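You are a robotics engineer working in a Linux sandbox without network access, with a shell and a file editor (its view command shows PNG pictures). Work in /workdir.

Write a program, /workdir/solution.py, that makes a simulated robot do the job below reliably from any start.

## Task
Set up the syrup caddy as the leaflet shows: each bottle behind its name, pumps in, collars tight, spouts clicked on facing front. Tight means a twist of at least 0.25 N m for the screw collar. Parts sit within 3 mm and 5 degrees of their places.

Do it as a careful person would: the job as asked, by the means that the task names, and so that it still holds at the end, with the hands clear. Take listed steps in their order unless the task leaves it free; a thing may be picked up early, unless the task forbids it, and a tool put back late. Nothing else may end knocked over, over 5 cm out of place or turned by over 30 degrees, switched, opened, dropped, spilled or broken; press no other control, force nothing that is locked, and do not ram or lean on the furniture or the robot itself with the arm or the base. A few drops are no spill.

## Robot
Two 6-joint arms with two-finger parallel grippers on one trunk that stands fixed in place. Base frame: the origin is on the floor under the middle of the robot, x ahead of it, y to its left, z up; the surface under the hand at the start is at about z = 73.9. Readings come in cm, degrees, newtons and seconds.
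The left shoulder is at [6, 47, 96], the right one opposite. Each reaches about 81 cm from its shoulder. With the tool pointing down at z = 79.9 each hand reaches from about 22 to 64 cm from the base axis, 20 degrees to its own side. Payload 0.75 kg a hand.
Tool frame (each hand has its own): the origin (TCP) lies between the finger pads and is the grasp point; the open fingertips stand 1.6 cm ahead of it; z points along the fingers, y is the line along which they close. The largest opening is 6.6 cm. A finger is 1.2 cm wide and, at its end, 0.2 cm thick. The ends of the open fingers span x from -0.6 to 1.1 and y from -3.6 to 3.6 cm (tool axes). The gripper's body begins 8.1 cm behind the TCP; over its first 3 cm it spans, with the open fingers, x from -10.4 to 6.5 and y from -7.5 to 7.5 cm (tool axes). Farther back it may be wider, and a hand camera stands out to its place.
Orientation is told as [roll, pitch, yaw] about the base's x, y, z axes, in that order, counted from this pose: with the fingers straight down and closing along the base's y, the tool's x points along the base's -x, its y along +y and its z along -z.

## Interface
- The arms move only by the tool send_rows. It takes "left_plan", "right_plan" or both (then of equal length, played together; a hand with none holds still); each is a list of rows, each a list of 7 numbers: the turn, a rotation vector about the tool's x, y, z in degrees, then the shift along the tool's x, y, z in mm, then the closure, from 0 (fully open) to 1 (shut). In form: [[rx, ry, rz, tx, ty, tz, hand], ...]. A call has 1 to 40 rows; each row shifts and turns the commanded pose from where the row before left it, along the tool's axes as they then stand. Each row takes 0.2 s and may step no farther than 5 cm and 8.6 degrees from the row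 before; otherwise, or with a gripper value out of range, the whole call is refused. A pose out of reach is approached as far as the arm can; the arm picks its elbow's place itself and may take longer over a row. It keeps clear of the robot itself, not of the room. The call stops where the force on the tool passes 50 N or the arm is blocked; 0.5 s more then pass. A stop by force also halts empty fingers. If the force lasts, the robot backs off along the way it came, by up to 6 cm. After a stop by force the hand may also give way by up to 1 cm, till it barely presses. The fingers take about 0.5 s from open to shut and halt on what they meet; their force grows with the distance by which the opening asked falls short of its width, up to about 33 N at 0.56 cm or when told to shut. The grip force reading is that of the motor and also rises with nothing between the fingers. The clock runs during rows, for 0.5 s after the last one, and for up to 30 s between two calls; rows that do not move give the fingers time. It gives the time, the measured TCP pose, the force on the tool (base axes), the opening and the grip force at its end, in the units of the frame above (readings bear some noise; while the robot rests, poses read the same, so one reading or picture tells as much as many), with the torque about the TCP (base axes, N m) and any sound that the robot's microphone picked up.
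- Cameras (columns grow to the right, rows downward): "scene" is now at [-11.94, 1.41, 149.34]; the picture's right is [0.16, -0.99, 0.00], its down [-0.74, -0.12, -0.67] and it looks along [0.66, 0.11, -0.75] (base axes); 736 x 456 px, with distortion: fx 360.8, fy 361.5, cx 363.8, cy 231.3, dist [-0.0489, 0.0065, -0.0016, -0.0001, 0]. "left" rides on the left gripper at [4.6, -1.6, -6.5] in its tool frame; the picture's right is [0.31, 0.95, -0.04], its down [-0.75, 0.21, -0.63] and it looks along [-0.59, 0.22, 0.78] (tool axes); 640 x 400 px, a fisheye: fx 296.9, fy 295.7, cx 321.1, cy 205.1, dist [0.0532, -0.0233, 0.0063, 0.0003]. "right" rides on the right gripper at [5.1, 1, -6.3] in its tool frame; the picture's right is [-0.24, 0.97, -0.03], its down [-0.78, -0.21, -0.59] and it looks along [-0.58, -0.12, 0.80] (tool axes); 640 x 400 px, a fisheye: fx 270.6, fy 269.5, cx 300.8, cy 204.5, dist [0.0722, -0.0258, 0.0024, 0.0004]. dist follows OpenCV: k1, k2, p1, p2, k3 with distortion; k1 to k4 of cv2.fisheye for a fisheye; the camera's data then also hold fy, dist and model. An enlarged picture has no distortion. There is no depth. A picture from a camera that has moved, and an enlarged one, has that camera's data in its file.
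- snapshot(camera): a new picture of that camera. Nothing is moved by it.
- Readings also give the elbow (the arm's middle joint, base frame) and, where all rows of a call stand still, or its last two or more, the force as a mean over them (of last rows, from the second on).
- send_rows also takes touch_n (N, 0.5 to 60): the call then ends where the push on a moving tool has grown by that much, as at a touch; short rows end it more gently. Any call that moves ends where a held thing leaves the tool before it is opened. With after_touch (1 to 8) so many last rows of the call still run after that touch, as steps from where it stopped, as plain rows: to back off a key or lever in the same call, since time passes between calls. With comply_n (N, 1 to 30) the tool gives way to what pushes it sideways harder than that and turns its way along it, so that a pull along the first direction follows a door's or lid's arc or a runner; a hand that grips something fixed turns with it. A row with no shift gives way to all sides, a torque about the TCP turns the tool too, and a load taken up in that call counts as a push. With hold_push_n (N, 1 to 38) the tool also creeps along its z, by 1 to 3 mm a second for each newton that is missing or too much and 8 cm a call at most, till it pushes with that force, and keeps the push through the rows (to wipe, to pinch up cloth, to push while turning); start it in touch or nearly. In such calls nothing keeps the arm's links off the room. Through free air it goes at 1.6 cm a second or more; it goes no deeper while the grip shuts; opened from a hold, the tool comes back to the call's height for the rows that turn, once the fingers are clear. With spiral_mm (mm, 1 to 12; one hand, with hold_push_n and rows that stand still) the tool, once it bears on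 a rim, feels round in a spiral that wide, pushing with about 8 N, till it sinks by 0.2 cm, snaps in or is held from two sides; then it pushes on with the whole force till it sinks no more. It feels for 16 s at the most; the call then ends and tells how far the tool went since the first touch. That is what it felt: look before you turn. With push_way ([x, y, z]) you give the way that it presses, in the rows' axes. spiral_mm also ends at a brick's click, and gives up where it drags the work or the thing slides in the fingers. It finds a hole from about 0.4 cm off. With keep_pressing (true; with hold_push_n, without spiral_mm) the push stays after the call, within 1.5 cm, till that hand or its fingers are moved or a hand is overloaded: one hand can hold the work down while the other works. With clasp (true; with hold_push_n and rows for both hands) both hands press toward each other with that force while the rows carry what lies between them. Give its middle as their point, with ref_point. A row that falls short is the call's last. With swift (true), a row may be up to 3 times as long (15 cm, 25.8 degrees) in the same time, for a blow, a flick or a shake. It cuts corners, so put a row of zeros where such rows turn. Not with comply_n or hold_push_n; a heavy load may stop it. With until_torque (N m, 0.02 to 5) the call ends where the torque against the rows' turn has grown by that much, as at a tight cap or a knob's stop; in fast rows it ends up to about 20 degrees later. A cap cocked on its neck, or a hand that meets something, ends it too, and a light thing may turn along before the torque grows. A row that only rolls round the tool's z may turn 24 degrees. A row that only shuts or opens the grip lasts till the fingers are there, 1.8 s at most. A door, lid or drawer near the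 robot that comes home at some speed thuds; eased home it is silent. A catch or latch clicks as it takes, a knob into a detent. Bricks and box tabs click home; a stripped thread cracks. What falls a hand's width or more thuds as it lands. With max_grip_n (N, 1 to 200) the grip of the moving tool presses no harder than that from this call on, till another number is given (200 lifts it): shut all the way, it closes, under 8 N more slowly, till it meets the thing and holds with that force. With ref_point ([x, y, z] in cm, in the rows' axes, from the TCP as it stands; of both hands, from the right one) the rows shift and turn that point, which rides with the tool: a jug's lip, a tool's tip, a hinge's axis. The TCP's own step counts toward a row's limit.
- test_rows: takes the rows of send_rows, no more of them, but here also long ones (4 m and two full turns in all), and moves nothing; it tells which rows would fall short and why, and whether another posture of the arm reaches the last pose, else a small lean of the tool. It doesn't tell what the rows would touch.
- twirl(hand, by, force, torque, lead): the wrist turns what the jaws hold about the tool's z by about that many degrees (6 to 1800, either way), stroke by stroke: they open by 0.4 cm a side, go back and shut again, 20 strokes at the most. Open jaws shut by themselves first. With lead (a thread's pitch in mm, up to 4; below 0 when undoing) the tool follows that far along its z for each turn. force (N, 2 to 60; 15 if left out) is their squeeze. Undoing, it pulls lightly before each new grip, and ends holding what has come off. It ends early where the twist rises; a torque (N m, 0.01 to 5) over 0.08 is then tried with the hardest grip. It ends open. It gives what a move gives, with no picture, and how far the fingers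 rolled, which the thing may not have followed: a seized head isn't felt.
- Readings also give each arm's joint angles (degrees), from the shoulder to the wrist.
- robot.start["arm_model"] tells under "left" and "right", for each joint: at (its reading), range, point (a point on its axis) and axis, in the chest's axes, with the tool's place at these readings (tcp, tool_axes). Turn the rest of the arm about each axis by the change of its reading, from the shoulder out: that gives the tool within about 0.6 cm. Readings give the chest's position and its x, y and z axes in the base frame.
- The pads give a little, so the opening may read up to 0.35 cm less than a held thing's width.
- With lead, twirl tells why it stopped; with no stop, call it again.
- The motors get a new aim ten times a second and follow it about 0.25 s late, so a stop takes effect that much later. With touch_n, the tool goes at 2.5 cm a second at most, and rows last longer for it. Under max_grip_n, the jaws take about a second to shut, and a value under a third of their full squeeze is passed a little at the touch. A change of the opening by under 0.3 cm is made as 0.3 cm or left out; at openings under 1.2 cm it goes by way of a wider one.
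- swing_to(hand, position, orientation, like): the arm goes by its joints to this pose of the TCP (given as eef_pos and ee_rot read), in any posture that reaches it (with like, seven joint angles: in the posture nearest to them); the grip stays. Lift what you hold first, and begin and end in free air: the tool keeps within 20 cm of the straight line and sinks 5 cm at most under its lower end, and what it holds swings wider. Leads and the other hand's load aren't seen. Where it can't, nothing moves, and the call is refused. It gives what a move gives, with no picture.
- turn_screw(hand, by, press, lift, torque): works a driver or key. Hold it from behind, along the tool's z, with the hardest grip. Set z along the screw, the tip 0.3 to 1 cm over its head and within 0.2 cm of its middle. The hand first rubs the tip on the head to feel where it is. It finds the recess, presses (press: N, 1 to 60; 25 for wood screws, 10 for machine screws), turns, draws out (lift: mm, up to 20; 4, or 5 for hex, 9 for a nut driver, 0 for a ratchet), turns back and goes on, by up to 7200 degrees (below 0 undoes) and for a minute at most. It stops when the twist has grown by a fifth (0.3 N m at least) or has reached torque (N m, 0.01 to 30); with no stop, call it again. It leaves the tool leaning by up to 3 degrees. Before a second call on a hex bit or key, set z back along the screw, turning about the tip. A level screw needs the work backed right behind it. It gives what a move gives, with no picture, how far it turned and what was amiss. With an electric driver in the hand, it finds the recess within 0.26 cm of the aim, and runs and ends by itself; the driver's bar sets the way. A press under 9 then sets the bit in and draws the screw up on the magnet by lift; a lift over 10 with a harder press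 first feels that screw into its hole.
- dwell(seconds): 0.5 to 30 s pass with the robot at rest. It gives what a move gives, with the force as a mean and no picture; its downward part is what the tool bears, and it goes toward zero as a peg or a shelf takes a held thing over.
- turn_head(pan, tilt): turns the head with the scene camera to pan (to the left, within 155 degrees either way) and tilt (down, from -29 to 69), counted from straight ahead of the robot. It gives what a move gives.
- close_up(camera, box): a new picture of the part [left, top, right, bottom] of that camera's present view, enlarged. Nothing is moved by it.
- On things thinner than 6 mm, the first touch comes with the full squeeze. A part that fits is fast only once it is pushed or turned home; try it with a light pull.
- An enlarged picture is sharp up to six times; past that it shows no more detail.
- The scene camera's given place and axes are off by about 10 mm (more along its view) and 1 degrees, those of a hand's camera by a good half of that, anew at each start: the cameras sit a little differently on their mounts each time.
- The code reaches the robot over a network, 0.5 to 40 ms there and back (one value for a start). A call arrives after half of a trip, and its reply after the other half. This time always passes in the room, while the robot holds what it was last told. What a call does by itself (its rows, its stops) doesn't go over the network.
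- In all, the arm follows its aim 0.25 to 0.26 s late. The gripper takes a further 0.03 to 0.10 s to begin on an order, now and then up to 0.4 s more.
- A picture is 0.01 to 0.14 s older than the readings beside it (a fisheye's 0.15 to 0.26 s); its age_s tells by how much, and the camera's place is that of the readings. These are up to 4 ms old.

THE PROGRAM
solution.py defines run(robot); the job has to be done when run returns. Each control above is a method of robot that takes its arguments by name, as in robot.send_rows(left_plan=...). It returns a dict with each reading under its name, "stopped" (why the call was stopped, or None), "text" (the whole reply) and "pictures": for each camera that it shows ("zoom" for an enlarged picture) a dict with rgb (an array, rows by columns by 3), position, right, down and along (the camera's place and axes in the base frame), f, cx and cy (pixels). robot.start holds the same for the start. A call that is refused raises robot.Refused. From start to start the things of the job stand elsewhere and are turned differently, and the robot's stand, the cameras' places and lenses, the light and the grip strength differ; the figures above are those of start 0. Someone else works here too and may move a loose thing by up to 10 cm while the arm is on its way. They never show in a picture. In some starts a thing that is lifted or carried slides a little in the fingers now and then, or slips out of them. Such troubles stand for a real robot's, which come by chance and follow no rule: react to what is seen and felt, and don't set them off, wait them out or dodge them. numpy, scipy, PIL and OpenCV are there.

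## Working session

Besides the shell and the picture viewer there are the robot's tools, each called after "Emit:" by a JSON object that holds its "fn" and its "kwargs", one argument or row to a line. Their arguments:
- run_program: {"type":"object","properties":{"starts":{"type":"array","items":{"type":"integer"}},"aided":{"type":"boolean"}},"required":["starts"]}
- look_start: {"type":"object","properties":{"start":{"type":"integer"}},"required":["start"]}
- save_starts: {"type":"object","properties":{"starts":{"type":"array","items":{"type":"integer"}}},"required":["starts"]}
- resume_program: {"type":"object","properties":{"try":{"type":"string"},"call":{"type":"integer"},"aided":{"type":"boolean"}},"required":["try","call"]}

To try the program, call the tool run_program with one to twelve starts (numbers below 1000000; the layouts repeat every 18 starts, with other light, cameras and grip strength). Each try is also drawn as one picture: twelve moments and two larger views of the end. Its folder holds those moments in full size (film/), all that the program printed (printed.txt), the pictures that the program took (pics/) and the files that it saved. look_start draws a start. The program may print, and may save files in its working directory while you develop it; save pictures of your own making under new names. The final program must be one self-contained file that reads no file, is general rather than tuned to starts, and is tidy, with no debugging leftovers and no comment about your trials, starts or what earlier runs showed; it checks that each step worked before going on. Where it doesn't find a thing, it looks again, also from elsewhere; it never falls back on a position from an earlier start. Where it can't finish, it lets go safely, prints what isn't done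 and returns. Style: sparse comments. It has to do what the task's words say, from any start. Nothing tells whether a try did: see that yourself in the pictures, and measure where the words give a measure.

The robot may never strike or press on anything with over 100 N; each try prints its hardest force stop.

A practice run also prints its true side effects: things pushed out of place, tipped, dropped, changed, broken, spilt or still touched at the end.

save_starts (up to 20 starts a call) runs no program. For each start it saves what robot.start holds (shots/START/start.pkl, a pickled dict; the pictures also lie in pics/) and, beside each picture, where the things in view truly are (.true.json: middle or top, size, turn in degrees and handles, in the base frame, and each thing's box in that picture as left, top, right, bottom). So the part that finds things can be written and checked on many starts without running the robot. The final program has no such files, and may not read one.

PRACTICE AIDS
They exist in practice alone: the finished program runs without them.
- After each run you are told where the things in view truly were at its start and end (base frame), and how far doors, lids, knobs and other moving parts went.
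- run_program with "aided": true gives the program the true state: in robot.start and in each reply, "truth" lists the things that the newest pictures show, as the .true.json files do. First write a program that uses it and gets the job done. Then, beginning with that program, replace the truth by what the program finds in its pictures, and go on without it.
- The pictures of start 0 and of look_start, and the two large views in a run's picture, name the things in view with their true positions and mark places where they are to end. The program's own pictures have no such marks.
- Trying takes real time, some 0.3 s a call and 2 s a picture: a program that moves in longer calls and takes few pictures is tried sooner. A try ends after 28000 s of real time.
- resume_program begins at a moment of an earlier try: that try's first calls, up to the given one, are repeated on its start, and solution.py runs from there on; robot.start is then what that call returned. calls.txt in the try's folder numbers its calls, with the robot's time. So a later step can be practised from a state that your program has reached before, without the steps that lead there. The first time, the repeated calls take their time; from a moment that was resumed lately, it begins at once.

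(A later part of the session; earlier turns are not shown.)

```bash
cd /workdir && cat src/40_arm.py src/50_eyes.py
```

```text
class Trouble(Exception):
    """A step has not worked."""


def eased(length, speed):
    """The share of a way that is behind after each row, for a gentle start and stop."""
    for n in itertools.count(1):
        k = np.arange(n)
        steps = np.minimum(speed, np.minimum(0.6 * (k + 1) ** 1.5, 0.12 * (n - k) ** 2))
        if steps.sum() >= length:
            return np.cumsum(steps) / steps.sum()


class Chain:
    """The kinematics of one arm, from the model that the robot gives."""

    USED = [0, 1, 3, 4, 5, 6]

    def __init__(self, model, chest):
        self.at, self.limits = np.radians(model["at"])[self.USED], np.radians(model["range"])[self.USED]
        self.points = np.array(model["point"])[self.USED] + chest
        self.axes = unit(np.array(model["axis"])[self.USED])
        u, _, vt = np.linalg.svd(np.array(model["tool_axes"]).T)
        self.home = pose(np.array(model["tcp"]) + chest, u @ vt)
        self.shoulder = self.points[1]

    def frames(self, q):
        T, points, axes = np.eye(4), [], []
        for point, axis, angle in zip(self.points, self.axes, q - self.at):
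            points.append(T[:3, :3] @ point + T[:3, 3])
            axes.append(T[:3, :3] @ axis)
            R = turn(axis * angle)
            T = T @ pose(point - R @ point, R)
        return T @ self.home, np.array(points), np.array(axes)

    def forward(self, q):
        return self.frames(q)[0]

    def jacobian(self, q):
        T, points, axes = self.frames(q)
        return T, np.vstack([np.cross(axes, T[:3, 3] - points).T, axes.T])

    def weight_torques(self, q, load=0.0):
        """A rough reckoning of what the joints bear, in N m."""
        T, points, axes = self.frames(q)
        tip = T[:3, 3]
        masses = [(1, 0.8, (points[1] + 2 * points[2]) / 3), (2, 0.7, (points[2] + points[4]) / 2),
                  (4, 0.75, (points[4] + tip) / 2), (5, 0.1, apply(T, [-8, 0, -10])), (5, load, tip)]
        lever = sum(kg * (at - points) * (np.arange(6) <= last)[:, None] for last, kg, at in masses)
        return 0.0981 * (lever[:, 0] * axes[:, 1] - lever[:, 1] * axes[:, 0])

    def inverse(self, goal, q):
        """The joint angles near q that give the pose, or None."""
        q, scale = np.array(q, float), np.array([1, 1, 1, 20, 20, 20])
        for _ in range(40):
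            T, J = self.jacobian(q)
            miss = np.r_[goal[:3, 3] - T[:3, 3], turn_of(goal[:3, :3] @ T[:3, :3].T)] * scale
            if np.abs(miss).max() < 1e-3:
                return q
            J = J * scale[:, None]
            dq = np.linalg.solve(J.T @ J + 0.05 * np.eye(6), J.T @ miss)
            q += dq * min(1.0, 0.35 / np.abs(dq).max())
        return None

    def ease(self, q):
        """Degrees by which the posture keeps off the joints' ends, a straight elbow and a straight wrist."""
        ends = min((q - self.limits[:, 0]).min(), (self.limits[:, 1] - q).min())
        return min(ends - 6 * DEG, q[2] - 16 * DEG, q[4] - 12 * DEG) / DEG


class Arm:
    """Moves the true tool pose; cal holds joint offsets, the joints' flex and the camera's offset on its mount."""

    SAG = -np.array([0, 0.15, 0.14, 1.2, 0.7, 0]) * DEG
    FRICTION = np.array([0.15, 0.05, 0.4, 0.12, 0.15, 0.15]) * DEG
    LOAD_FRICTION = np.array([0, 0.095, 0, 0, 0, 0]) * DEG
    GIVE = np.array([0.2, 0.21, 0.21, 1.0, 0.41, 7.5]) * DEG
    FLEX = np.array([0, 0, 0, -0.2, -0.5, 0]) * DEG

    def __init__(self, robot, hand):
        self.robot, self.hand = robot, hand
        start = robot.start
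        self.side = 1 if hand == "left" else -1
        self.chain = Chain(start["arm_model"][hand], np.array(start["chest position"]))
        self.cal = np.zeros(18)
        self.closure = self.load = 0.0
        self.parked, self.heard = False, ""
        self.read(start)
        self.aim = self.q.copy()
        self.mount = inv(self.told) @ View(start["pictures"][hand]).T

    def read(self, reply):
        def get(name):
            return reply[self.hand + "_" + name]

        R = Rotation.from_euler("xyz", get("ee_rot"), degrees=True).as_matrix() @ DOWN_TOOL
        self.told = pose(get("eef_pos"), R)
        rough = np.radians(get("joint angles"))[Chain.USED]
        fine = self.chain.inverse(self.told, rough)
        self.q = rough if fine is None or np.abs(fine - rough).max() > DEG else fine
        self.gap, self.force, self.moment = get("finger_gap"), np.array(get("force")), np.array(get("moment"))
        self.heard += str(reply.get("heard") or "")
        return reply

    def bend(self, q, cal=None):
        cal = self.cal if cal is None else cal
        return cal[:6] + (self.FLEX + cal[6:12]) * self.chain.weight_torques(q, self.load)

    @property
    def T(self):
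        return self.chain.forward(self.q + self.bend(self.q))

    def camera(self, q, cal):
        return self.chain.forward(q + self.bend(q, cal)) @ step(cal[12:]) @ self.mount

    def heading(self, point):
        way = point - self.chain.shoulder
        return np.arctan2(way[1], way[0]) / DEG

    def solve(self, T, near=None):
        """The readings at which the tool truly has the pose T, or None."""
        if near is None:
            near = np.array([self.heading(apply(T, -20 * UP)) * DEG * self.chain.axes[0, 2], 0.2, 1.6, 0, 1.1, 0])
            now, _, axes = self.chain.frames(near)
            near[5] = wrap(yaw_of(T[:3, :3] @ now[:3, :3].T)) * DEG * np.sign(axes[5, 2])
        q = self.chain.inverse(T, near)
        if q is None:
            return None
        q = q - self.bend(q - self.bend(q))
        return q if self.chain.ease(q) > 0 else None

    def ease(self, *poses):
        """The least ease of the postures along a row of poses."""
        q, least = None, np.inf
        for T in poses:
            q = self.solve(T, q)
            if q is None:
                return -1.0
            least = min(least, self.chain.ease(q))
        return least

    def lead(self, q, way=0):
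        """How far the aim must lie off q to hold each joint (way 0) or to keep it moving (way 1 or -1)."""
        torque = self.chain.weight_torques(q, self.load)
        return self.SAG * torque + way * (self.FRICTION + self.LOAD_FRICTION * np.abs(torque))

    def swing(self, q):
        """Goes by the joints; afterwards the pose that the robot aims at is known again."""
        self.aim = q + self.lead(q)
        T = self.chain.forward(self.aim)
        angles = Rotation.from_matrix(T[:3, :3] @ DOWN_TOOL).as_euler("xyz", degrees=True)
        try:
            self.read(self.robot.swing_to(hand=self.hand, position=T[:3, 3].tolist(), orientation=angles.tolist(),
                                          like=np.insert(self.aim / DEG, 2, 0).tolist()))
        except self.robot.Refused:
            self.aim = self.q + self.lead(self.q)

    def send(self, aims, rest=0, **options):
        rows, last = [], self.chain.forward(self.aim)
        for aim in aims:
            T = self.chain.forward(aim)
            move = inv(last) @ T
            spin = turn_of(move[:3, :3])
            n = int(max(norm(move[:3, 3]) / 4.8, norm(spin) / DEG / 8.4)) + 1
            rows += [[*spin / n / DEG, *turn(-spin * i / n) @ move[:3, 3] * 10 / n] for i in range(n)]
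            last, self.aim, self.parked = T, aim, False
        rows = [[*map(float, row), float(self.closure)] for row in rows + [[0] * 6] * rest]
        for i in range(0, len(rows), 40):
            reply = self.read(self.robot.send_rows(**{self.hand + "_plan": rows[i:i + 40]}, **options))
            if reply["stopped"] or any("out of reach" in key for key in reply):
                self.swing(self.q)
                raise Trouble(f"the {self.hand} arm was stopped: {reply['stopped'] or 'out of reach'}")

    def follow(self, path, extra=0):
        """Leads each joint by its friction along the path, then takes the lead off so that nothing creeps."""
        aims, turned, way = [], self.q.copy(), np.zeros(6)
        for q in path:
            moves = (np.abs(q - turned) > 0.06 * DEG) | ((q - turned) * way > 0)
            way, turned = np.where(moves, np.sign(q - turned), way), np.where(moves, q, turned)
            aims.append(q + self.lead(q, way) + extra)
        self.send(aims + aims[-1:] + [path[-1] + self.lead(path[-1], 0.4 * way) + extra])

    def effort(self, q, to):
        """The length in cm that a move of the joints counts for; the shoulder lifts slowly at a long reach."""
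        heavy = max(self.chain.weight_torques(q, self.load)[1] - 8, 0)
        return max(0.5 * np.abs(to - q).max(), (0.5 + 0.4 * heavy) * (q - to)[1]) / DEG

    def plan(self, poses, speed):
        """Readings along straight lines through the poses, speed in cm a row."""
        a, path, marks = self.T, [self.q], [0.0]
        for b in poses:
            shift, spin = b[:3, 3] - a[:3, 3], turn_of(b[:3, :3] @ a[:3, :3].T)
            length = max(norm(shift), 0.5 * norm(spin) / DEG, 1e-3)
            n = int(length / 1.3) + 1
            for t in np.arange(1, n + 1) / n:
                q = self.solve(pose(a[:3, 3] + t * shift, turn(t * spin) @ a[:3, :3]), path[-1])
                if q is None:
                    raise Trouble(f"the {self.hand} arm cannot reach {b[:3, 3].round()}")
                marks.append(marks[-1] + max(length / n, self.effort(path[-1], q)))
                path.append(q)
            a = b
        stops = eased(marks[-1], speed) * marks[-1]
        return np.transpose([np.interp(stops, marks, angles) for angles in np.transpose(path)])

    def move(self, *poses, speed=3.8):
        self.follow(self.plan(poses, speed))

    def glide(self, poses):
        """Goes slowly from pose to pose, making up for the lag of the step before; yields how far it is off each."""
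        extra = np.zeros(6)
        for T in poses:
            path = self.plan([T], 0.7)
            self.follow(path, extra)
            extra = np.clip(extra + 0.8 * (path[-1] - self.q), -0.8 * DEG, 0.8 * DEG)
            yield (self.T - T)[:3, 3]

    def travel(self, goal):
        """Turns all joints evenly to the goal, through free air."""
        q = self.solve(goal)
        if q is None:
            raise Trouble(f"the {self.hand} arm cannot reach {goal[:3, 3].round()}")
        length = max(norm(goal[:3, 3] - self.T[:3, 3]), 1.1 * self.effort(self.q, q))
        self.follow([self.q + t * (q - self.q) for t in eased(length, 3.8)])
        self.swing(q)

    def settle(self, goal, within, point=(0, 0, 0), tries=5):
        """Works a point of the tool onto its goal, joint by joint, against their friction. Only in free air."""
        extra = np.zeros(6)
        for _ in range(tries):
            T = self.T
            at = apply(T, point)
            miss = np.r_[apply(goal, point) - at, turn_of(goal[:3, :3] @ T[:3, :3].T)]
            scale = 1 / np.array([within, within, 2 * within, *[0.5 * DEG + 0.1 * within] * 3])
            if norm((miss * scale)[:3]) < 1 and norm((miss * scale)[3:]) < 1:
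                return
            J = self.chain.jacobian(self.q)[1]
            J[:3] += np.cross(J[3:].T, at - T[:3, 3]).T
            J, miss = J * scale[:, None], miss * scale

            def use(joints):
                dq = np.zeros(6)
                dq[joints] = np.linalg.lstsq(J[:, joints], miss, rcond=None)[0]
                return norm(J @ dq - miss) ** 2 + norm(J * 0.08 * DEG * (dq != 0)) ** 2, dq

            choices = [list(c) for n in range(1, 7) for c in itertools.combinations(range(6), n)]
            dq = min(map(use, choices), key=lambda c: c[0])[1]
            wanted, way = self.q + dq, np.sign(dq)
            aim = wanted + extra + self.lead(wanted, way)
            self.send([aim - 0.4 * dq, aim, aim, wanted + 0.5 * extra + self.lead(wanted, 0.4 * way)])
            extra = np.clip(extra + 0.5 * (wanted - self.q), -0.4 * DEG, 0.4 * DEG)

    def press(self, q, newtons, point):
        """Bears straight down on a point from the posture q."""
        _, points, axes = self.chain.frames(q)
        aim = q + self.lead(q) - self.GIVE * newtons * np.cross(axes, point - points)[:, 2] / 100
        self.send([(self.aim + aim) / 2, aim], rest=1)

    def jaws(self, gap, **options):
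        self.closure = float(np.clip(1 - gap / 6.6, 0, 1))
        self.send([], rest=1, **options)
class Thing:
    def __init__(self, shape, T):
        self.shape, self.T = shape, T

    @property
    def at(self):
        return self.T[:3, 3]


class Shot:
    """A picture, its camera's true pose, and the poses of the fingers that may hide something in it."""

    def __init__(self, view, T, fingers):
        self.view, self.T, self.fingers = view, T, fingers
        self.back = inv(T)

    def pixel(self, points):
        return self.view.project(apply(self.back, points))

    def colour(self, points):
        return self.view.sample(self.pixel(points))

    def on_level(self, uv, z):
        rays = self.view.rays(uv) @ self.T[:3, :3].T
        return self.T[:3, 3] + rays * (z - self.T[2, 3]) / rays[..., 2:]


def finger_poses(T, gap):
    return [T @ np.diag([1.0, side, 1, 1]) @ pose([0, gap / 2, 0]) for side in (-1, 1)]


class Eyes:
    """Takes pictures, measures things in them, and works out the errors of the arms and cameras from the caddy."""

    SCENE_SPREAD = np.array([0.8, 0.8, 1.5, 0.015, 0.015, 0.015])
    ARM_SPREAD = np.r_[np.array([0.8, 0.8, 0.6, 2.5, 1.5, 2.5, 0, 0.05, 0.05, 0.5, 0.4, 0]) * DEG,
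                       0.03, 0.03, 0.05, 0.005, 0.005, 0.004]
    STANCE_SPREAD = np.array([4, 4, 0.2])

    def __init__(self, robot, arms):
        self.robot, self.arms = robot, arms
        self.scene_error, self.size, self.table = np.zeros(6), 1.0, 73.9
        self.stances, self.sightings = [], []

    def face(self, pan, tilt):
        self.robot.turn_head(pan=pan, tilt=tilt)
        self.whole = View(self.robot.snapshot(camera="scene")["pictures"]["scene"])
        self.lenses = {arm: View(self.robot.start["pictures"][arm.hand]) for arm in self.arms}

    def enlarged(self, camera, lens, T, point, half, aspect):
        P = apply(inv(T), point)
        size = np.array([lens.w, lens.h])
        extent = half * lens.f[0] / (norm(P) if lens.model == "fisheye" else P[2]) * np.array([1, aspect])
        extent *= min(1.0, (size / 2 / extent).min())
        middle = np.clip(lens.project(P), extent, size - extent)
        corners = [int(v) for v in np.rint(np.r_[middle - extent, middle + extent])]
        return View(self.robot.close_up(camera=camera, box=corners)["pictures"]["zoom"])

    def scene(self, point=None, half=None):
        if point is None:
            view = View(self.robot.snapshot(camera="scene")["pictures"]["scene"])
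        else:
            view = self.enlarged("scene", self.whole, self.whole.T @ step(self.scene_error), point, half, 0.62)
        fingers = [F for arm in self.arms if not arm.parked for F in finger_poses(arm.T, arm.gap)]
        return Shot(view, view.T @ step(self.scene_error), fingers)

    def hand(self, arm, point=None, half=None):
        T = arm.camera(arm.q, arm.cal)
        if point is None:
            view = View(self.robot.snapshot(camera=arm.hand)["pictures"][arm.hand])
        else:
            view = self.enlarged(arm.hand, self.lenses[arm], T, point, half, 1.0)
        return Shot(view, T, finger_poses(arm.T, arm.gap))

    def screens(self, shot, T, things, margin):
        """Those of the things that may stand between the camera and what lies at T."""
        eye = shot.T[:3, 3]
        sight = unit(T[:3, 3] - eye)
        return [(shot.view, t.shape, shot.back @ t.T @ scaled(self.size), 0) for t in things
                if norm(np.cross(t.at - eye, sight)) < np.abs(t.shape.points).max() * 1.5 + margin]

    def measure(self, things, shots, spread, reach=None, screens=(), pivot=None, guesses=None, **options):
        """Fits things as one body, moved about the pivot; the fit's move takes them to where they are seen."""
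        lead, size = things[0], scaled(self.size)
        pivot = pose(apply(lead.T @ size, lead.shape.core)) if pivot is None else pivot
        leaps = [np.eye(4)] if guesses is None else [T @ inv(lead.T) for T in guesses]
        hiding = [(s.view, FINGER, s.back @ F, 0) for s in shots for F in s.fingers]
        for s in shots:
            hiding += self.screens(s, pivot, [t for t in screens if t not in things], np.abs(lead.shape.points).max())

        def moved(leap, x):
            about = pose(apply(leap, pivot[:3, 3]), pivot[:3, :3])
            return about @ step(x) @ inv(about) @ leap

        def sights(leap, x):
            move = moved(leap, x)
            return [(s.view, t.shape, s.back @ move @ t.T @ size, 1) for s in shots for t in things] + hiding

        trials = [functools.partial(sights, leap) for leap in leaps]
        fit = search(trials, spread, reach, **options) if reach else Fit(trials[0], spread)
        fit.move = moved(leaps[fit.guess], fit.x)
        fit.T = fit.move @ lead.T
        return fit

    def find_fingers(self, arm, views):
        """Sets the camera's place on the hand by the outlines of the open fingers."""
        def sights(mount, x):
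            return [(view, FINGER, F, 1) for view, gap in views for F in finger_poses(inv(mount @ step(x)), gap)]

        mounts = [arm.mount @ pose(UP * z) for z in (0, -1.4, 1.4)]
        fit = search([functools.partial(sights, mount) for mount in mounts], [0.4, 0.4, 0.8, 0.007, 0.007, 0.007],
                     {0: 1.3, 1: 1.3, 2: 0.7}, keep=4)
        if fit.score < 0.5:
            raise Trouble(f"the {arm.hand} camera does not show its fingers")
        arm.mount = mounts[fit.guess] @ step(fit.x)

    def note(self, shot, fit, arm=None):
        """Keeps where the caddy, in its latest stance, lay in a picture."""
        seen = shot.back @ fit.T
        seen[:3, 3] /= self.size
        floor = np.diag([0.03, 0.03, 0.03, 0.002, 0.002, 0.002]) ** 2
        trust = np.linalg.cholesky(np.linalg.inv(fit.doubt + floor)).T
        self.sightings.append((len(self.stances) - 1, arm, arm.q if arm else shot.view.T, inv(seen), trust))

    def calibrate(self):
        """Gives the caddy's latest pose."""
        spread = np.r_[0.7, 0.04, self.SCENE_SPREAD, self.ARM_SPREAD, self.ARM_SPREAD,
                       np.tile(self.STANCE_SPREAD, len(self.stances))]

        def unpack(z):
            x = z * spread
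            stances = [pose([*T[:2, 3] + d[:2], 73.9 + x[0]], about_z(yaw_of(T) + d[2] / DEG))
                       for T, d in zip(self.stances, x[44:].reshape(-1, 3))]
            return 1.01 + x[1], x[2:8], dict(zip(self.arms, (x[8:26], x[26:44]))), stances

        @functools.lru_cache(maxsize=200)
        def camera(i, errors):
            _, arm, reading, _, _ = self.sightings[i]
            return inv(arm.camera(reading, np.array(errors)) if arm else reading @ step(errors))

        def misses(z):
            size, scene_error, cals, stances = unpack(z)
            out = [z]
            for i, (stance, arm, _, seen, trust) in enumerate(self.sightings):
                M = camera(i, tuple(cals[arm] if arm else scene_error)) @ stances[stance]
                M[:3, 3] /= size
                M = seen @ M
                miss = trust @ np.r_[M[:3, 3], cv2.Rodrigues(M[:3, :3])[0].ravel()]
                out.append(miss / (1 + miss @ miss / 16) ** 0.3)
            return np.concatenate(out)

        z = least_squares(misses, np.zeros(len(spread)), method="lm", ftol=1e-4).x
        self.size, self.scene_error, cals, stances = unpack(z)
        self.table = stances[-1][2, 3]
        for arm in self.arms:
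            arm.cal = cals[arm]
        return stances[-1]
```

```bash
cd /workdir && cat src/30_fit.py src/35_shapes.py
```

```text
class Outline:
    """The visible edge points of a shape that stands at M in a camera's frame."""

    def __init__(self, view, shape, M, others=()):
        eye = inv(M)[:3, 3]
        rows = shape.edges(eye)
        rows = rows[~hidden(shape.solids, eye, rows[:, :3], -0.04)]
        self.total = max(rows[:, 10].sum(), 1e-6)
        P = apply(M, rows[:, :3])
        keep = view.sees(view.project(P)) & (P[:, 2] > 0.5)
        for other, N in others:
            N = inv(N)
            keep &= ~hidden(other.solids, N[:3, 3], apply(N, P), 0.08)
        rows = rows[keep]
        self.view, self.points, self.kind, self.weight = view, rows[:, :3], rows[:, 9], rows[:, 10]
        self.uv = view.project(P[keep])
        self.tangent = unit(view.project(apply(M, self.points + 0.01 * rows[:, 3:6])) - self.uv)
        self.normal = self.tangent[:, ::-1] * [1, -1]
        outward = view.project(apply(M, self.points + 0.01 * rows[:, 6:9])) - self.uv
        self.normal[(outward * self.normal).sum(1) < 0] *= -1

    def scan(self, reach):
        """Edge strength, 0 to 1, at each pixel across the outline."""
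        t = np.arange(-reach - 2, reach + 3.0)
        at = self.uv[:, None] + t[:, None] * self.normal[:, None]
        colour = np.mean([self.view.sample(at + k * self.tangent[:, None]) for k in (-2, -1, 0, 1, 2)], 0)
        inner, outer = colour[:, :-2], colour[:, 2:]
        slope = np.linalg.norm(inner - outer, axis=2)
        contrast = np.linalg.norm(np.log((inner + 15) / (outer + 15)), axis=2)[:, 1:-1]
        kind = self.kind[:, None]
        whiter = inner.min(2) - outer.min(2)
        slope[(kind == LIGHT) & (whiter < 0)] = 0
        slope[(kind == TINT) & (whiter > 0)] = 0
        slope[(kind == DARK) & (inner.max(2) > outer.max(2))] = 0
        a, b, c = slope[:, :-2], slope[:, 1:-1], slope[:, 2:]
        peak = (b > a) & (b >= c) & (contrast > 0.04)
        self.offset = t[2:-2] + np.clip(0.5 * (a - c) / np.minimum(a - 2 * b + c, -1e-9), -0.5, 0.5)
        self.strength = np.where(peak, contrast / (contrast + 0.1), 0)

    def moved(self, M):
        return ((self.view.project(apply(M, self.points)) - self.uv) * self.normal).sum(1)

    def match(self, moved, width):
        """For each point the likeliest edge of the picture, and how well it agrees."""
        good = self.strength * np.exp(-0.5 * ((self.offset - moved[:, None]) / width) ** 2)
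        best = good.argmax(1)
        rows = np.arange(len(best))
        return self.offset[rows, best], good[rows, best]


def outlines(sights, reach=0):
    """sights: (view, shape, pose in the camera, weight); those of no weight only hide others."""
    found = []
    for i, (view, shape, M, weight) in enumerate(sights):
        if weight > 0:
            o = Outline(view, shape, M, [s[1:3] for j, s in enumerate(sights) if j != i and s[0] is view])
            o.index, o.weight, o.total = i, o.weight * weight, o.total * weight
            if len(o.points):
                found.append(o)
                if reach:
                    o.scan(reach)
    return found


def slopes(sights, x, spread, lines):
    """How far the outlines have moved at x, and how they move with each parameter's spread."""
    def moved(y):
        now = sights(y)
        return np.concatenate([o.moved(now[o.index][2]) for o in lines])

    base = moved(x)
    J = np.zeros((len(base), len(x)))
    for k in np.flatnonzero(spread):
        J[:, k] = (moved(x + np.eye(len(x))[k] * spread[k] * 1e-3) - base) * 1e3
    return base, J


class Fit:
    """Moves parameters x (zero beforehand, give or take spread) till the shapes' edges lie on the pictures'."""

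    def __init__(self, sights, spread, x=None, widths=(5, 3, 2, 1.3, 1.0)):
        spread = np.asarray(spread, float)
        x = np.zeros(len(spread)) if x is None else np.array(x, float)
        safe = np.where(spread > 0, spread, 1)
        self.x, self.score, self.seen, self.guess, self.doubt = x, 0.0, 0.0, 0, np.diag(spread ** 2)
        for width in widths:
            lines = outlines(sights(x), int(2.5 * width + 2))
            if not lines:
                return
            _, J = slopes(sights, x, spread, lines)
            weight = np.concatenate([o.weight for o in lines])
            cuts = np.cumsum([len(o.weight) for o in lines])[:-1]
            dz = np.zeros(len(x))
            for _ in range(6):
                pairs = [o.match(m, width) for o, m in zip(lines, np.split(J @ dz, cuts))]
                offset, good = map(np.concatenate, zip(*pairs))
                w = weight * good / (1.5 * width) ** 2
                H = J.T @ (J * w[:, None]) + np.eye(len(x))
                dz = np.linalg.solve(H, J.T @ (w * offset) - x / safe * (spread > 0))
            x = x + dz * spread
        self.x = x
        self.score = float(weight @ good / weight.sum())
        self.seen = float(weight.sum() / sum(o.total for o in lines))
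        self.doubt = np.linalg.inv(H) * np.outer(spread, spread)

    @property
    def worth(self):
        return self.score * (0.7 + 0.3 * self.seen)


def edge_field(view, blur):
    """Per pixel: the doubled direction of colour edges, and the ways in which it gets whiter and brighter."""
    if blur not in view.fields:
        def slope(a):
            return [cv2.Sobel(a, cv2.CV_32F, *d, scale=0.25) for d in ((1, 0), (0, 1))]

        colour = np.log(cv2.GaussianBlur(view.rgb, (0, 0), 1.1) + 30)
        gx, gy = slope(colour)
        xx, yy, xy = (gx * gx).sum(2), (gy * gy).sum(2), (gx * gy).sum(2)
        maps = [(xx - yy) / (xx + yy + 0.006), 2 * xy / (xx + yy + 0.006)]
        for level in (colour.min(2), colour.max(2)):
            gx, gy = slope(level)
            size = np.hypot(gx, gy)
            maps += [g * size / (size * size + 0.005) for g in (gx, gy)]
        view.fields[blur] = np.dstack([cv2.GaussianBlur(m * view.usable, (0, 0), blur) * view.usable for m in maps])
    return view.fields[blur]


def sweep(sights, reach, blur, keep):
    """The best-looking parameters on a grid; reach tells how far each one is varied."""
    axes = list(reach)
    lines = outlines(sights(np.zeros(6)))
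    if not lines:
        return []
    nudged = [sights(np.eye(6)[k] * reach[k] * 0.01) for k in axes]
    flows = [np.stack([o.view.project(apply(n[o.index][2], o.points)) - o.uv for n in nudged], 0) * 100 for o in lines]
    pixels = np.sqrt((np.concatenate(flows, 1) ** 2).sum(2).mean(1))
    counts = np.ceil(pixels / (1.3 * blur))
    counts = np.ceil(counts * min(1.0, (20000 / np.prod(2 * counts + 1)) ** (1 / len(axes))))
    trials = np.stack(np.meshgrid(*[np.arange(-n, n + 1) / max(n, 1) for n in counts]), -1).reshape(-1, len(axes))
    total = np.zeros(len(trials))
    for o, flow in zip(lines, flows):
        field = edge_field(o.view, blur)
        (nx, ny), kind = o.normal.T, o.kind
        white, dark = (kind == TINT) * 1.0 - (kind == LIGHT), kind == DARK
        plain = np.where(kind == ANY, 1.0, 0.5)
        wanted = np.stack([plain * (nx * nx - ny * ny), plain * 2 * nx * ny,
                           white * nx, white * ny, dark * nx, dark * ny], 1) * o.weight[:, None]
        for i in range(0, len(trials), 500):
            u, v = [np.clip(o.uv[:, k] + 0.5 + trials[i:i + 500] @ flow[..., k], 0, top - 1).astype(int)
                    for k, top in enumerate((o.view.w, o.view.h))]
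            found = field.reshape(-1, 6).take(v * o.view.w + u, 0)
            total[i:i + 500] += found.reshape(len(u), -1) @ wanted.ravel().astype(np.float32)
    total /= sum(0.7 * o.weight.sum() + 0.3 * o.total for o in lines)
    best = []
    for _ in range(keep):
        i = total.argmax()
        if total[i] <= 0:
            break
        x = np.zeros(6)
        x[axes] = trials[i] * [reach[k] for k in axes]
        best.append((total[i], x))
        total[np.linalg.norm((trials - trials[i]) * pixels, axis=1) < 2.5 * blur] = 0
    return best


def search(guesses, spread, reach, blur=3.0, keep=3):
    """The best fit that begins with a sweep round one of the guesses; its guess tells which."""
    found = sorted(((value, i, x) for i, sights in enumerate(guesses) for value, x in sweep(sights, reach, blur, keep)),
                   key=lambda c: -c[0])
    fits = []
    for _, i, x in [c for c in found[:keep] if c[0] > 0.6 * found[0][0]] or [(0, 0, None)]:
        fits.append(Fit(guesses[i], spread, x, (4, 2.5, 1.5, 1.0)))
        fits[-1].guess = i
    return max(fits, key=lambda fit: fit.worth)
# Shapes in cm at their nominal size. The caddy's and the stand's x points away from their front.
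POCKET_PITCH, POCKET_FLOOR, POCKET_RIM = 7.82, 0.96, 4.96
NECK_TOP, STEM_TOP, NIB_TOP, TUBE_END = 11.6, 2.2, 3.5, -9.8
TRAY_FLOOR, RACK_TOP, THREAD_TRAVEL = 0.8, 11.2, 0.77


def level_frame(x0, x1, y0, y1, z, counts, kind=ANY, weight=1.0):
    return frame([[x0, y0, z], [x0, y1, z], [x1, y1, z], [x1, y0, z]], counts, kind, weight)


def upright_frame(x, y0, y1, z0, z1, counts, kind):
    return frame([[x, y0, z0], [x, y1, z0], [x, y1, z1], [x, y0, z1]], counts, kind)


def lattice(low, high, pitch):
    return np.array(list(itertools.product(*[np.linspace(a, b, int(np.ceil((b - a) / pitch)) + 1)
                                             for a, b in zip(low, high)])))


def hoops(*sizes):
    return np.vstack([ring(r, z, 12)[:, :3] for r, z in sizes])


def resting(pitch, roll=0, yaws=range(0, 360, 15)):
    return [about_z(yaw) @ turn([0, pitch * DEG, 0]) @ turn([roll * DEG, 0, 0]) for yaw in yaws]


class Shape:
    """solids and points give the bulk; core lies within reach of a patch of the given tone;
    upright and fallen list the ways in which the thing rests; sure is the score at which it counts as found."""

    fallen, sure = [], 0.5

    def edges(self, eye):
        return self.rows


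class Part(Shape):
    """Gripped at its core, which then lies at pad in the tool's frame, with the tool at best slant degrees off
    its axis. It goes on from rise above its seat, a height over the bottle's foot."""

    pad, weight = np.array([0.3, 0, 1.1]), 0.0
    turns = range(0, 360, 20)


class Finger(Shape):
    solids = [Hull([[0.86, 0, 1.6], [0.86, 0.22, 1.6], [-0.12, 0, 1.6], [-0.12, 0.22, 1.6], [-3.2, 0.8, -7],
                    [1.1, 0.8, -7], [1.9, 2.4, -3.5], [-1.9, 2.4, -3.5], [1.9, 2.4, -7]]),
              box([-2.1, 1.7, -8], [1.8, 3.5, -2.2])]
    rows = np.vstack([line([0.86, 0, 1.6], [-0.12, 0, 1.6], 8, [0, -0.3, 1], DARK),
                      line([-0.12, 0, 1.6], [-2.11, 0.54, -4], 16, [-1, 0, 0], DARK),
                      line([0.86, 0.22, 1.6], [1.55, 1.68, -1.8], 16, [0.5, 1, 0], DARK)])


class Caddy(Shape):
    name, tone, core, reach = "caddy", ANY, UP * 2.5, 7
    upright = resting(0, yaws=range(-45, 46, 15))
    points = lattice([-4.55, -12.1, 0], [4.55, 12.1, 0], 1.5)

    def __init__(self):
        self.solids = [box([-4.55, -12.1, 0], [4.55, 12.1, 0.87])]
        rows = [level_frame(-4.55, 4.55, -12.1, 12.1, z, (12, 30), ANY, w) for z, w in ((0, 0.3), (0.87, 0.6))]
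        for y in (-POCKET_PITCH, 0, POCKET_PITCH):
            self.solids.append(box([-3.11, y - 3.11, 0], [3.11, y + 3.11, POCKET_RIM]))
            rows += [level_frame(-a, a, y - a, y + a, POCKET_RIM, (8, 8), kind, 0.6)
                     for a, kind in ((3.11, LIGHT), (2.875, DARK))]
            rows += [line([i, y + j, 0.87], [i, y + j, POCKET_RIM], 4, weight=0.3)
                     for i in (-3.11, 3.11) for j in (-3.11, 3.11)]
            rows.append(upright_frame(-3.15, y - 2.7, y + 2.7, 1.6, 4.18, (5, 9), TINT))
        self.rows = np.vstack(rows)


class Stand(Shape):
    name, tone, core, reach = "stand", ANY, UP * 0.8, 7
    upright = resting(0, yaws=range(-45, 46, 15))
    points = lattice([-10, -11, 0], [10, 11, 0], 22)
    solids = ([box([-10, -11, 0], [10, 11, TRAY_FLOOR - 0.1]), box([5, -9.5, 8.85], [8.2, 9.5, RACK_TOP - 0.15])]
              + [box([5.7, y - 1, 0], [7.5, y + 1, 9]) for y in (-8, 8)])
    rows = np.vstack([level_frame(-10, 10, -11, 11, z, (20, 20)) for z in (0, 1.1)]
                     + [level_frame(5, 8.2, -9.5, 9.5, z, (4, 20)) for z in (8.85, RACK_TOP)]
                     + [line([x, y, 1], [x, y, 8.85], 6) for x in (5.7, 7.5) for y in (-9, -7, 7, 9)])


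class Bottle(Part):
    name, tone, core, reach = "bottle", LIGHT, UP * 10.75, 2
    width, opening, slant, most_slant, seat, rise, weight = 2.35, 4.5, 25, 45, 0.0, 4.4, 0.3
    turns = range(0, 360, 90)
    upright, fallen = resting(0, yaws=range(0, 90, 15)), [resting(90)]
    solids = [Hull([[i * x, j * y, z] for i in (-1, 1) for j in (-1, 1) for x, y in ((2.5, 2.15), (2.15, 2.5))
                    for z in (0.2, 8.9)]), Drum(1.2, 8, NECK_TOP)]
    points = np.vstack([lattice([-2.45, -2.45, 0], [2.45, 2.45, 9], 2), hoops((1.35, NECK_TOP))])

    def edges(self, eye):
        rows = [rim(1.35, NECK_TOP, 1, eye, 24, LIGHT), ring(0.85, NECK_TOP, 24, DARK),
                rod([0, 0, 10.4], [0, 0, 11.3], 1.33, eye, 3, LIGHT, 0.5), ring(1.25, 10.03, 24, LIGHT, 0.7, 1, eye)]
        for R in map(about_z, self.turns):
            x, y, z = eye @ R
            face = []
            if x > 2.5 + 0.2 * norm(eye):
                face.append(upright_frame(2.5, -2.12, 2.12, 4.66, 7.47, (5, 8), LIGHT))
            if (x > 2.5) != (z < 0):
                face.append(line([2.44, -2.2, 0.08], [2.44, 2.2, 0.08], 6, weight=0.5))
            if (x > 2.5) != (z > 9.1):
                face.append(line([2.44, -2.2, 9.1], [2.44, 2.2, 9.1], 7))
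            if (x > 2.5) != (y > 2.5):
                corner = rod([2.15, 2.15, 0.3], [2.15, 2.15, 8.8], 0.35, eye @ R, 12)
                face.append(corner[corner[:, 6] + corner[:, 7] > 0])
            rows += [edge(*(f[:, k:k + 3] @ R.T for k in (0, 3, 6)), f[:, 9], f[:, 10]) for f in face]
        return np.vstack(rows)


class Pump(Part):
    name, tone, core, reach = "pump", LIGHT, UP * 1.1, 2
    width, opening, slant, most_slant, seat, rise = 1.24, 3.2, 25, 65, 11.65, 10.1
    upright, fallen = [np.eye(3)], [resting(84)]
    solids = [Drum(1.2, 0, 0.25), Drum(0.7, -2.3, STEM_TOP), Drum(0.4, 0, 3.3), Drum(0.24, -9.4, 0)]
    points = hoops((1.2, 0), (0.3, NIB_TOP), (0.75, -2.3), (0.25, -5), (0.25, -7.5), (0.2, TUBE_END))

    def edges(self, eye):
        return np.vstack([ring(1.2, 0.25, 28, LIGHT), rim(1.2, 0.05, -1, eye, 28, LIGHT, 0.7),
                          rod(UP * 0.6, UP * STEM_TOP, 0.7, eye, 7, LIGHT), rim(0.5, 2.48, 1, eye, 16, LIGHT, 0.7),
                          rod(UP * 2.6, UP * 3.3, 0.4, eye, 3, LIGHT), rim(0.28, NIB_TOP, 1, eye, 12, LIGHT),
                          rod(UP * -2.3, UP * -0.3, 0.75, eye, 6, LIGHT), rod(UP * -9.3, UP * -3.2, 0.245, eye, 14, ANY, 0.7),
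                          rim(0.13, TUBE_END, -1, eye, 8, ANY, 0.7)])


class Collar(Part):
    name, tone, core, reach = "collar", DARK, UP * 0.95, 1.6
    width, opening, slant, most_slant, seat, rise = 3.36, 5.0, 12, 35, 11.17, 4.1
    upright, fallen = [np.eye(3)], [resting(180, yaws=[0]), resting(90)]
    solids = [Drum(1.71, 0, 1.69)]
    points = hoops((1.75, 0), (1.75, 1.69))

    def edges(self, eye):
        rows = [rim(1.71, 1.69, 1, eye, 36, DARK), rim(1.76, 0, -1, eye, 36, DARK, 0.7), ring(0.76, 1.69, 20),
                ring(1.42, 0, 20), rod(UP * 0.1, UP * 1.6, 1.75, eye, 5, DARK, 0.7)]
        if not 0 < eye[2] < 1.69:
            rows.append(ring(1.71, 1.69 * (eye[2] > 0), 36, ANY, 0.5, 1, eye))
        return np.vstack(rows)


class Spout(Part):
    name, tone, core, reach = "spout", DARK, UP * 1.9, 1.2
    width, opening, slant, most_slant, seat, rise = 2.65, 4.3, 0, 12, 14.08, 1.3
    turns, sure = [0], 0.42
    upright = resting(0)
    fallen = [resting(20), resting(180)] + [resting(15, roll) for roll in (-90, -66, 66, 90)]
    solids = [Drum(1.4, 1.32, 2.45), Drum(1.21, 1.32, 2.62), Drum(0.82, 0, 1.4), box([0, -0.25, 1.75], [3.9, 0.25, 2.2])]
    points = np.vstack([hoops((0.82, 0), (1.4, 1.32), (1.4, 2.45), (1.2, 2.62)),
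                        lattice([1.5, -0.3, 1.7], [3.8, 0.3, 2.3], 0.6), lattice([4.2, -0.3, 1.15], [4.2, 0.3, 1.15], 1)])

    def edges(self, eye):
        bend, mouth = np.array([3.65, 0, 1.96]), np.array([4.03, 0, 1.38])
        return np.vstack([rim(1.4, 2.45, 1, eye, 32, DARK), rod(UP * 1.32, UP * 2.45, 1.4, eye, 4, DARK),
                          rim(1.4, 1.32, -1, eye, 32, DARK, 0.5), ring(1.21, 2.62, 24, ANY, 0.4),
                          rod(UP * 0, UP * 1.2, 0.82, eye, 4, DARK), rim(0.82, 0, -1, eye, 16, DARK, 0.7),
                          ring(0.43, 0, 12, DARK, 0.5), rod([1.5, 0, 2.03], bend, 0.36, eye, 10, DARK),
                          dome(mouth, 0.38, eye, 10, DARK, 0.7, unit(mouth - bend))])


FINGER, CADDY, STAND, BOTTLE, PUMP, COLLAR, SPOUT = Finger(), Caddy(), Stand(), Bottle(), Pump(), Collar(), Spout()
```

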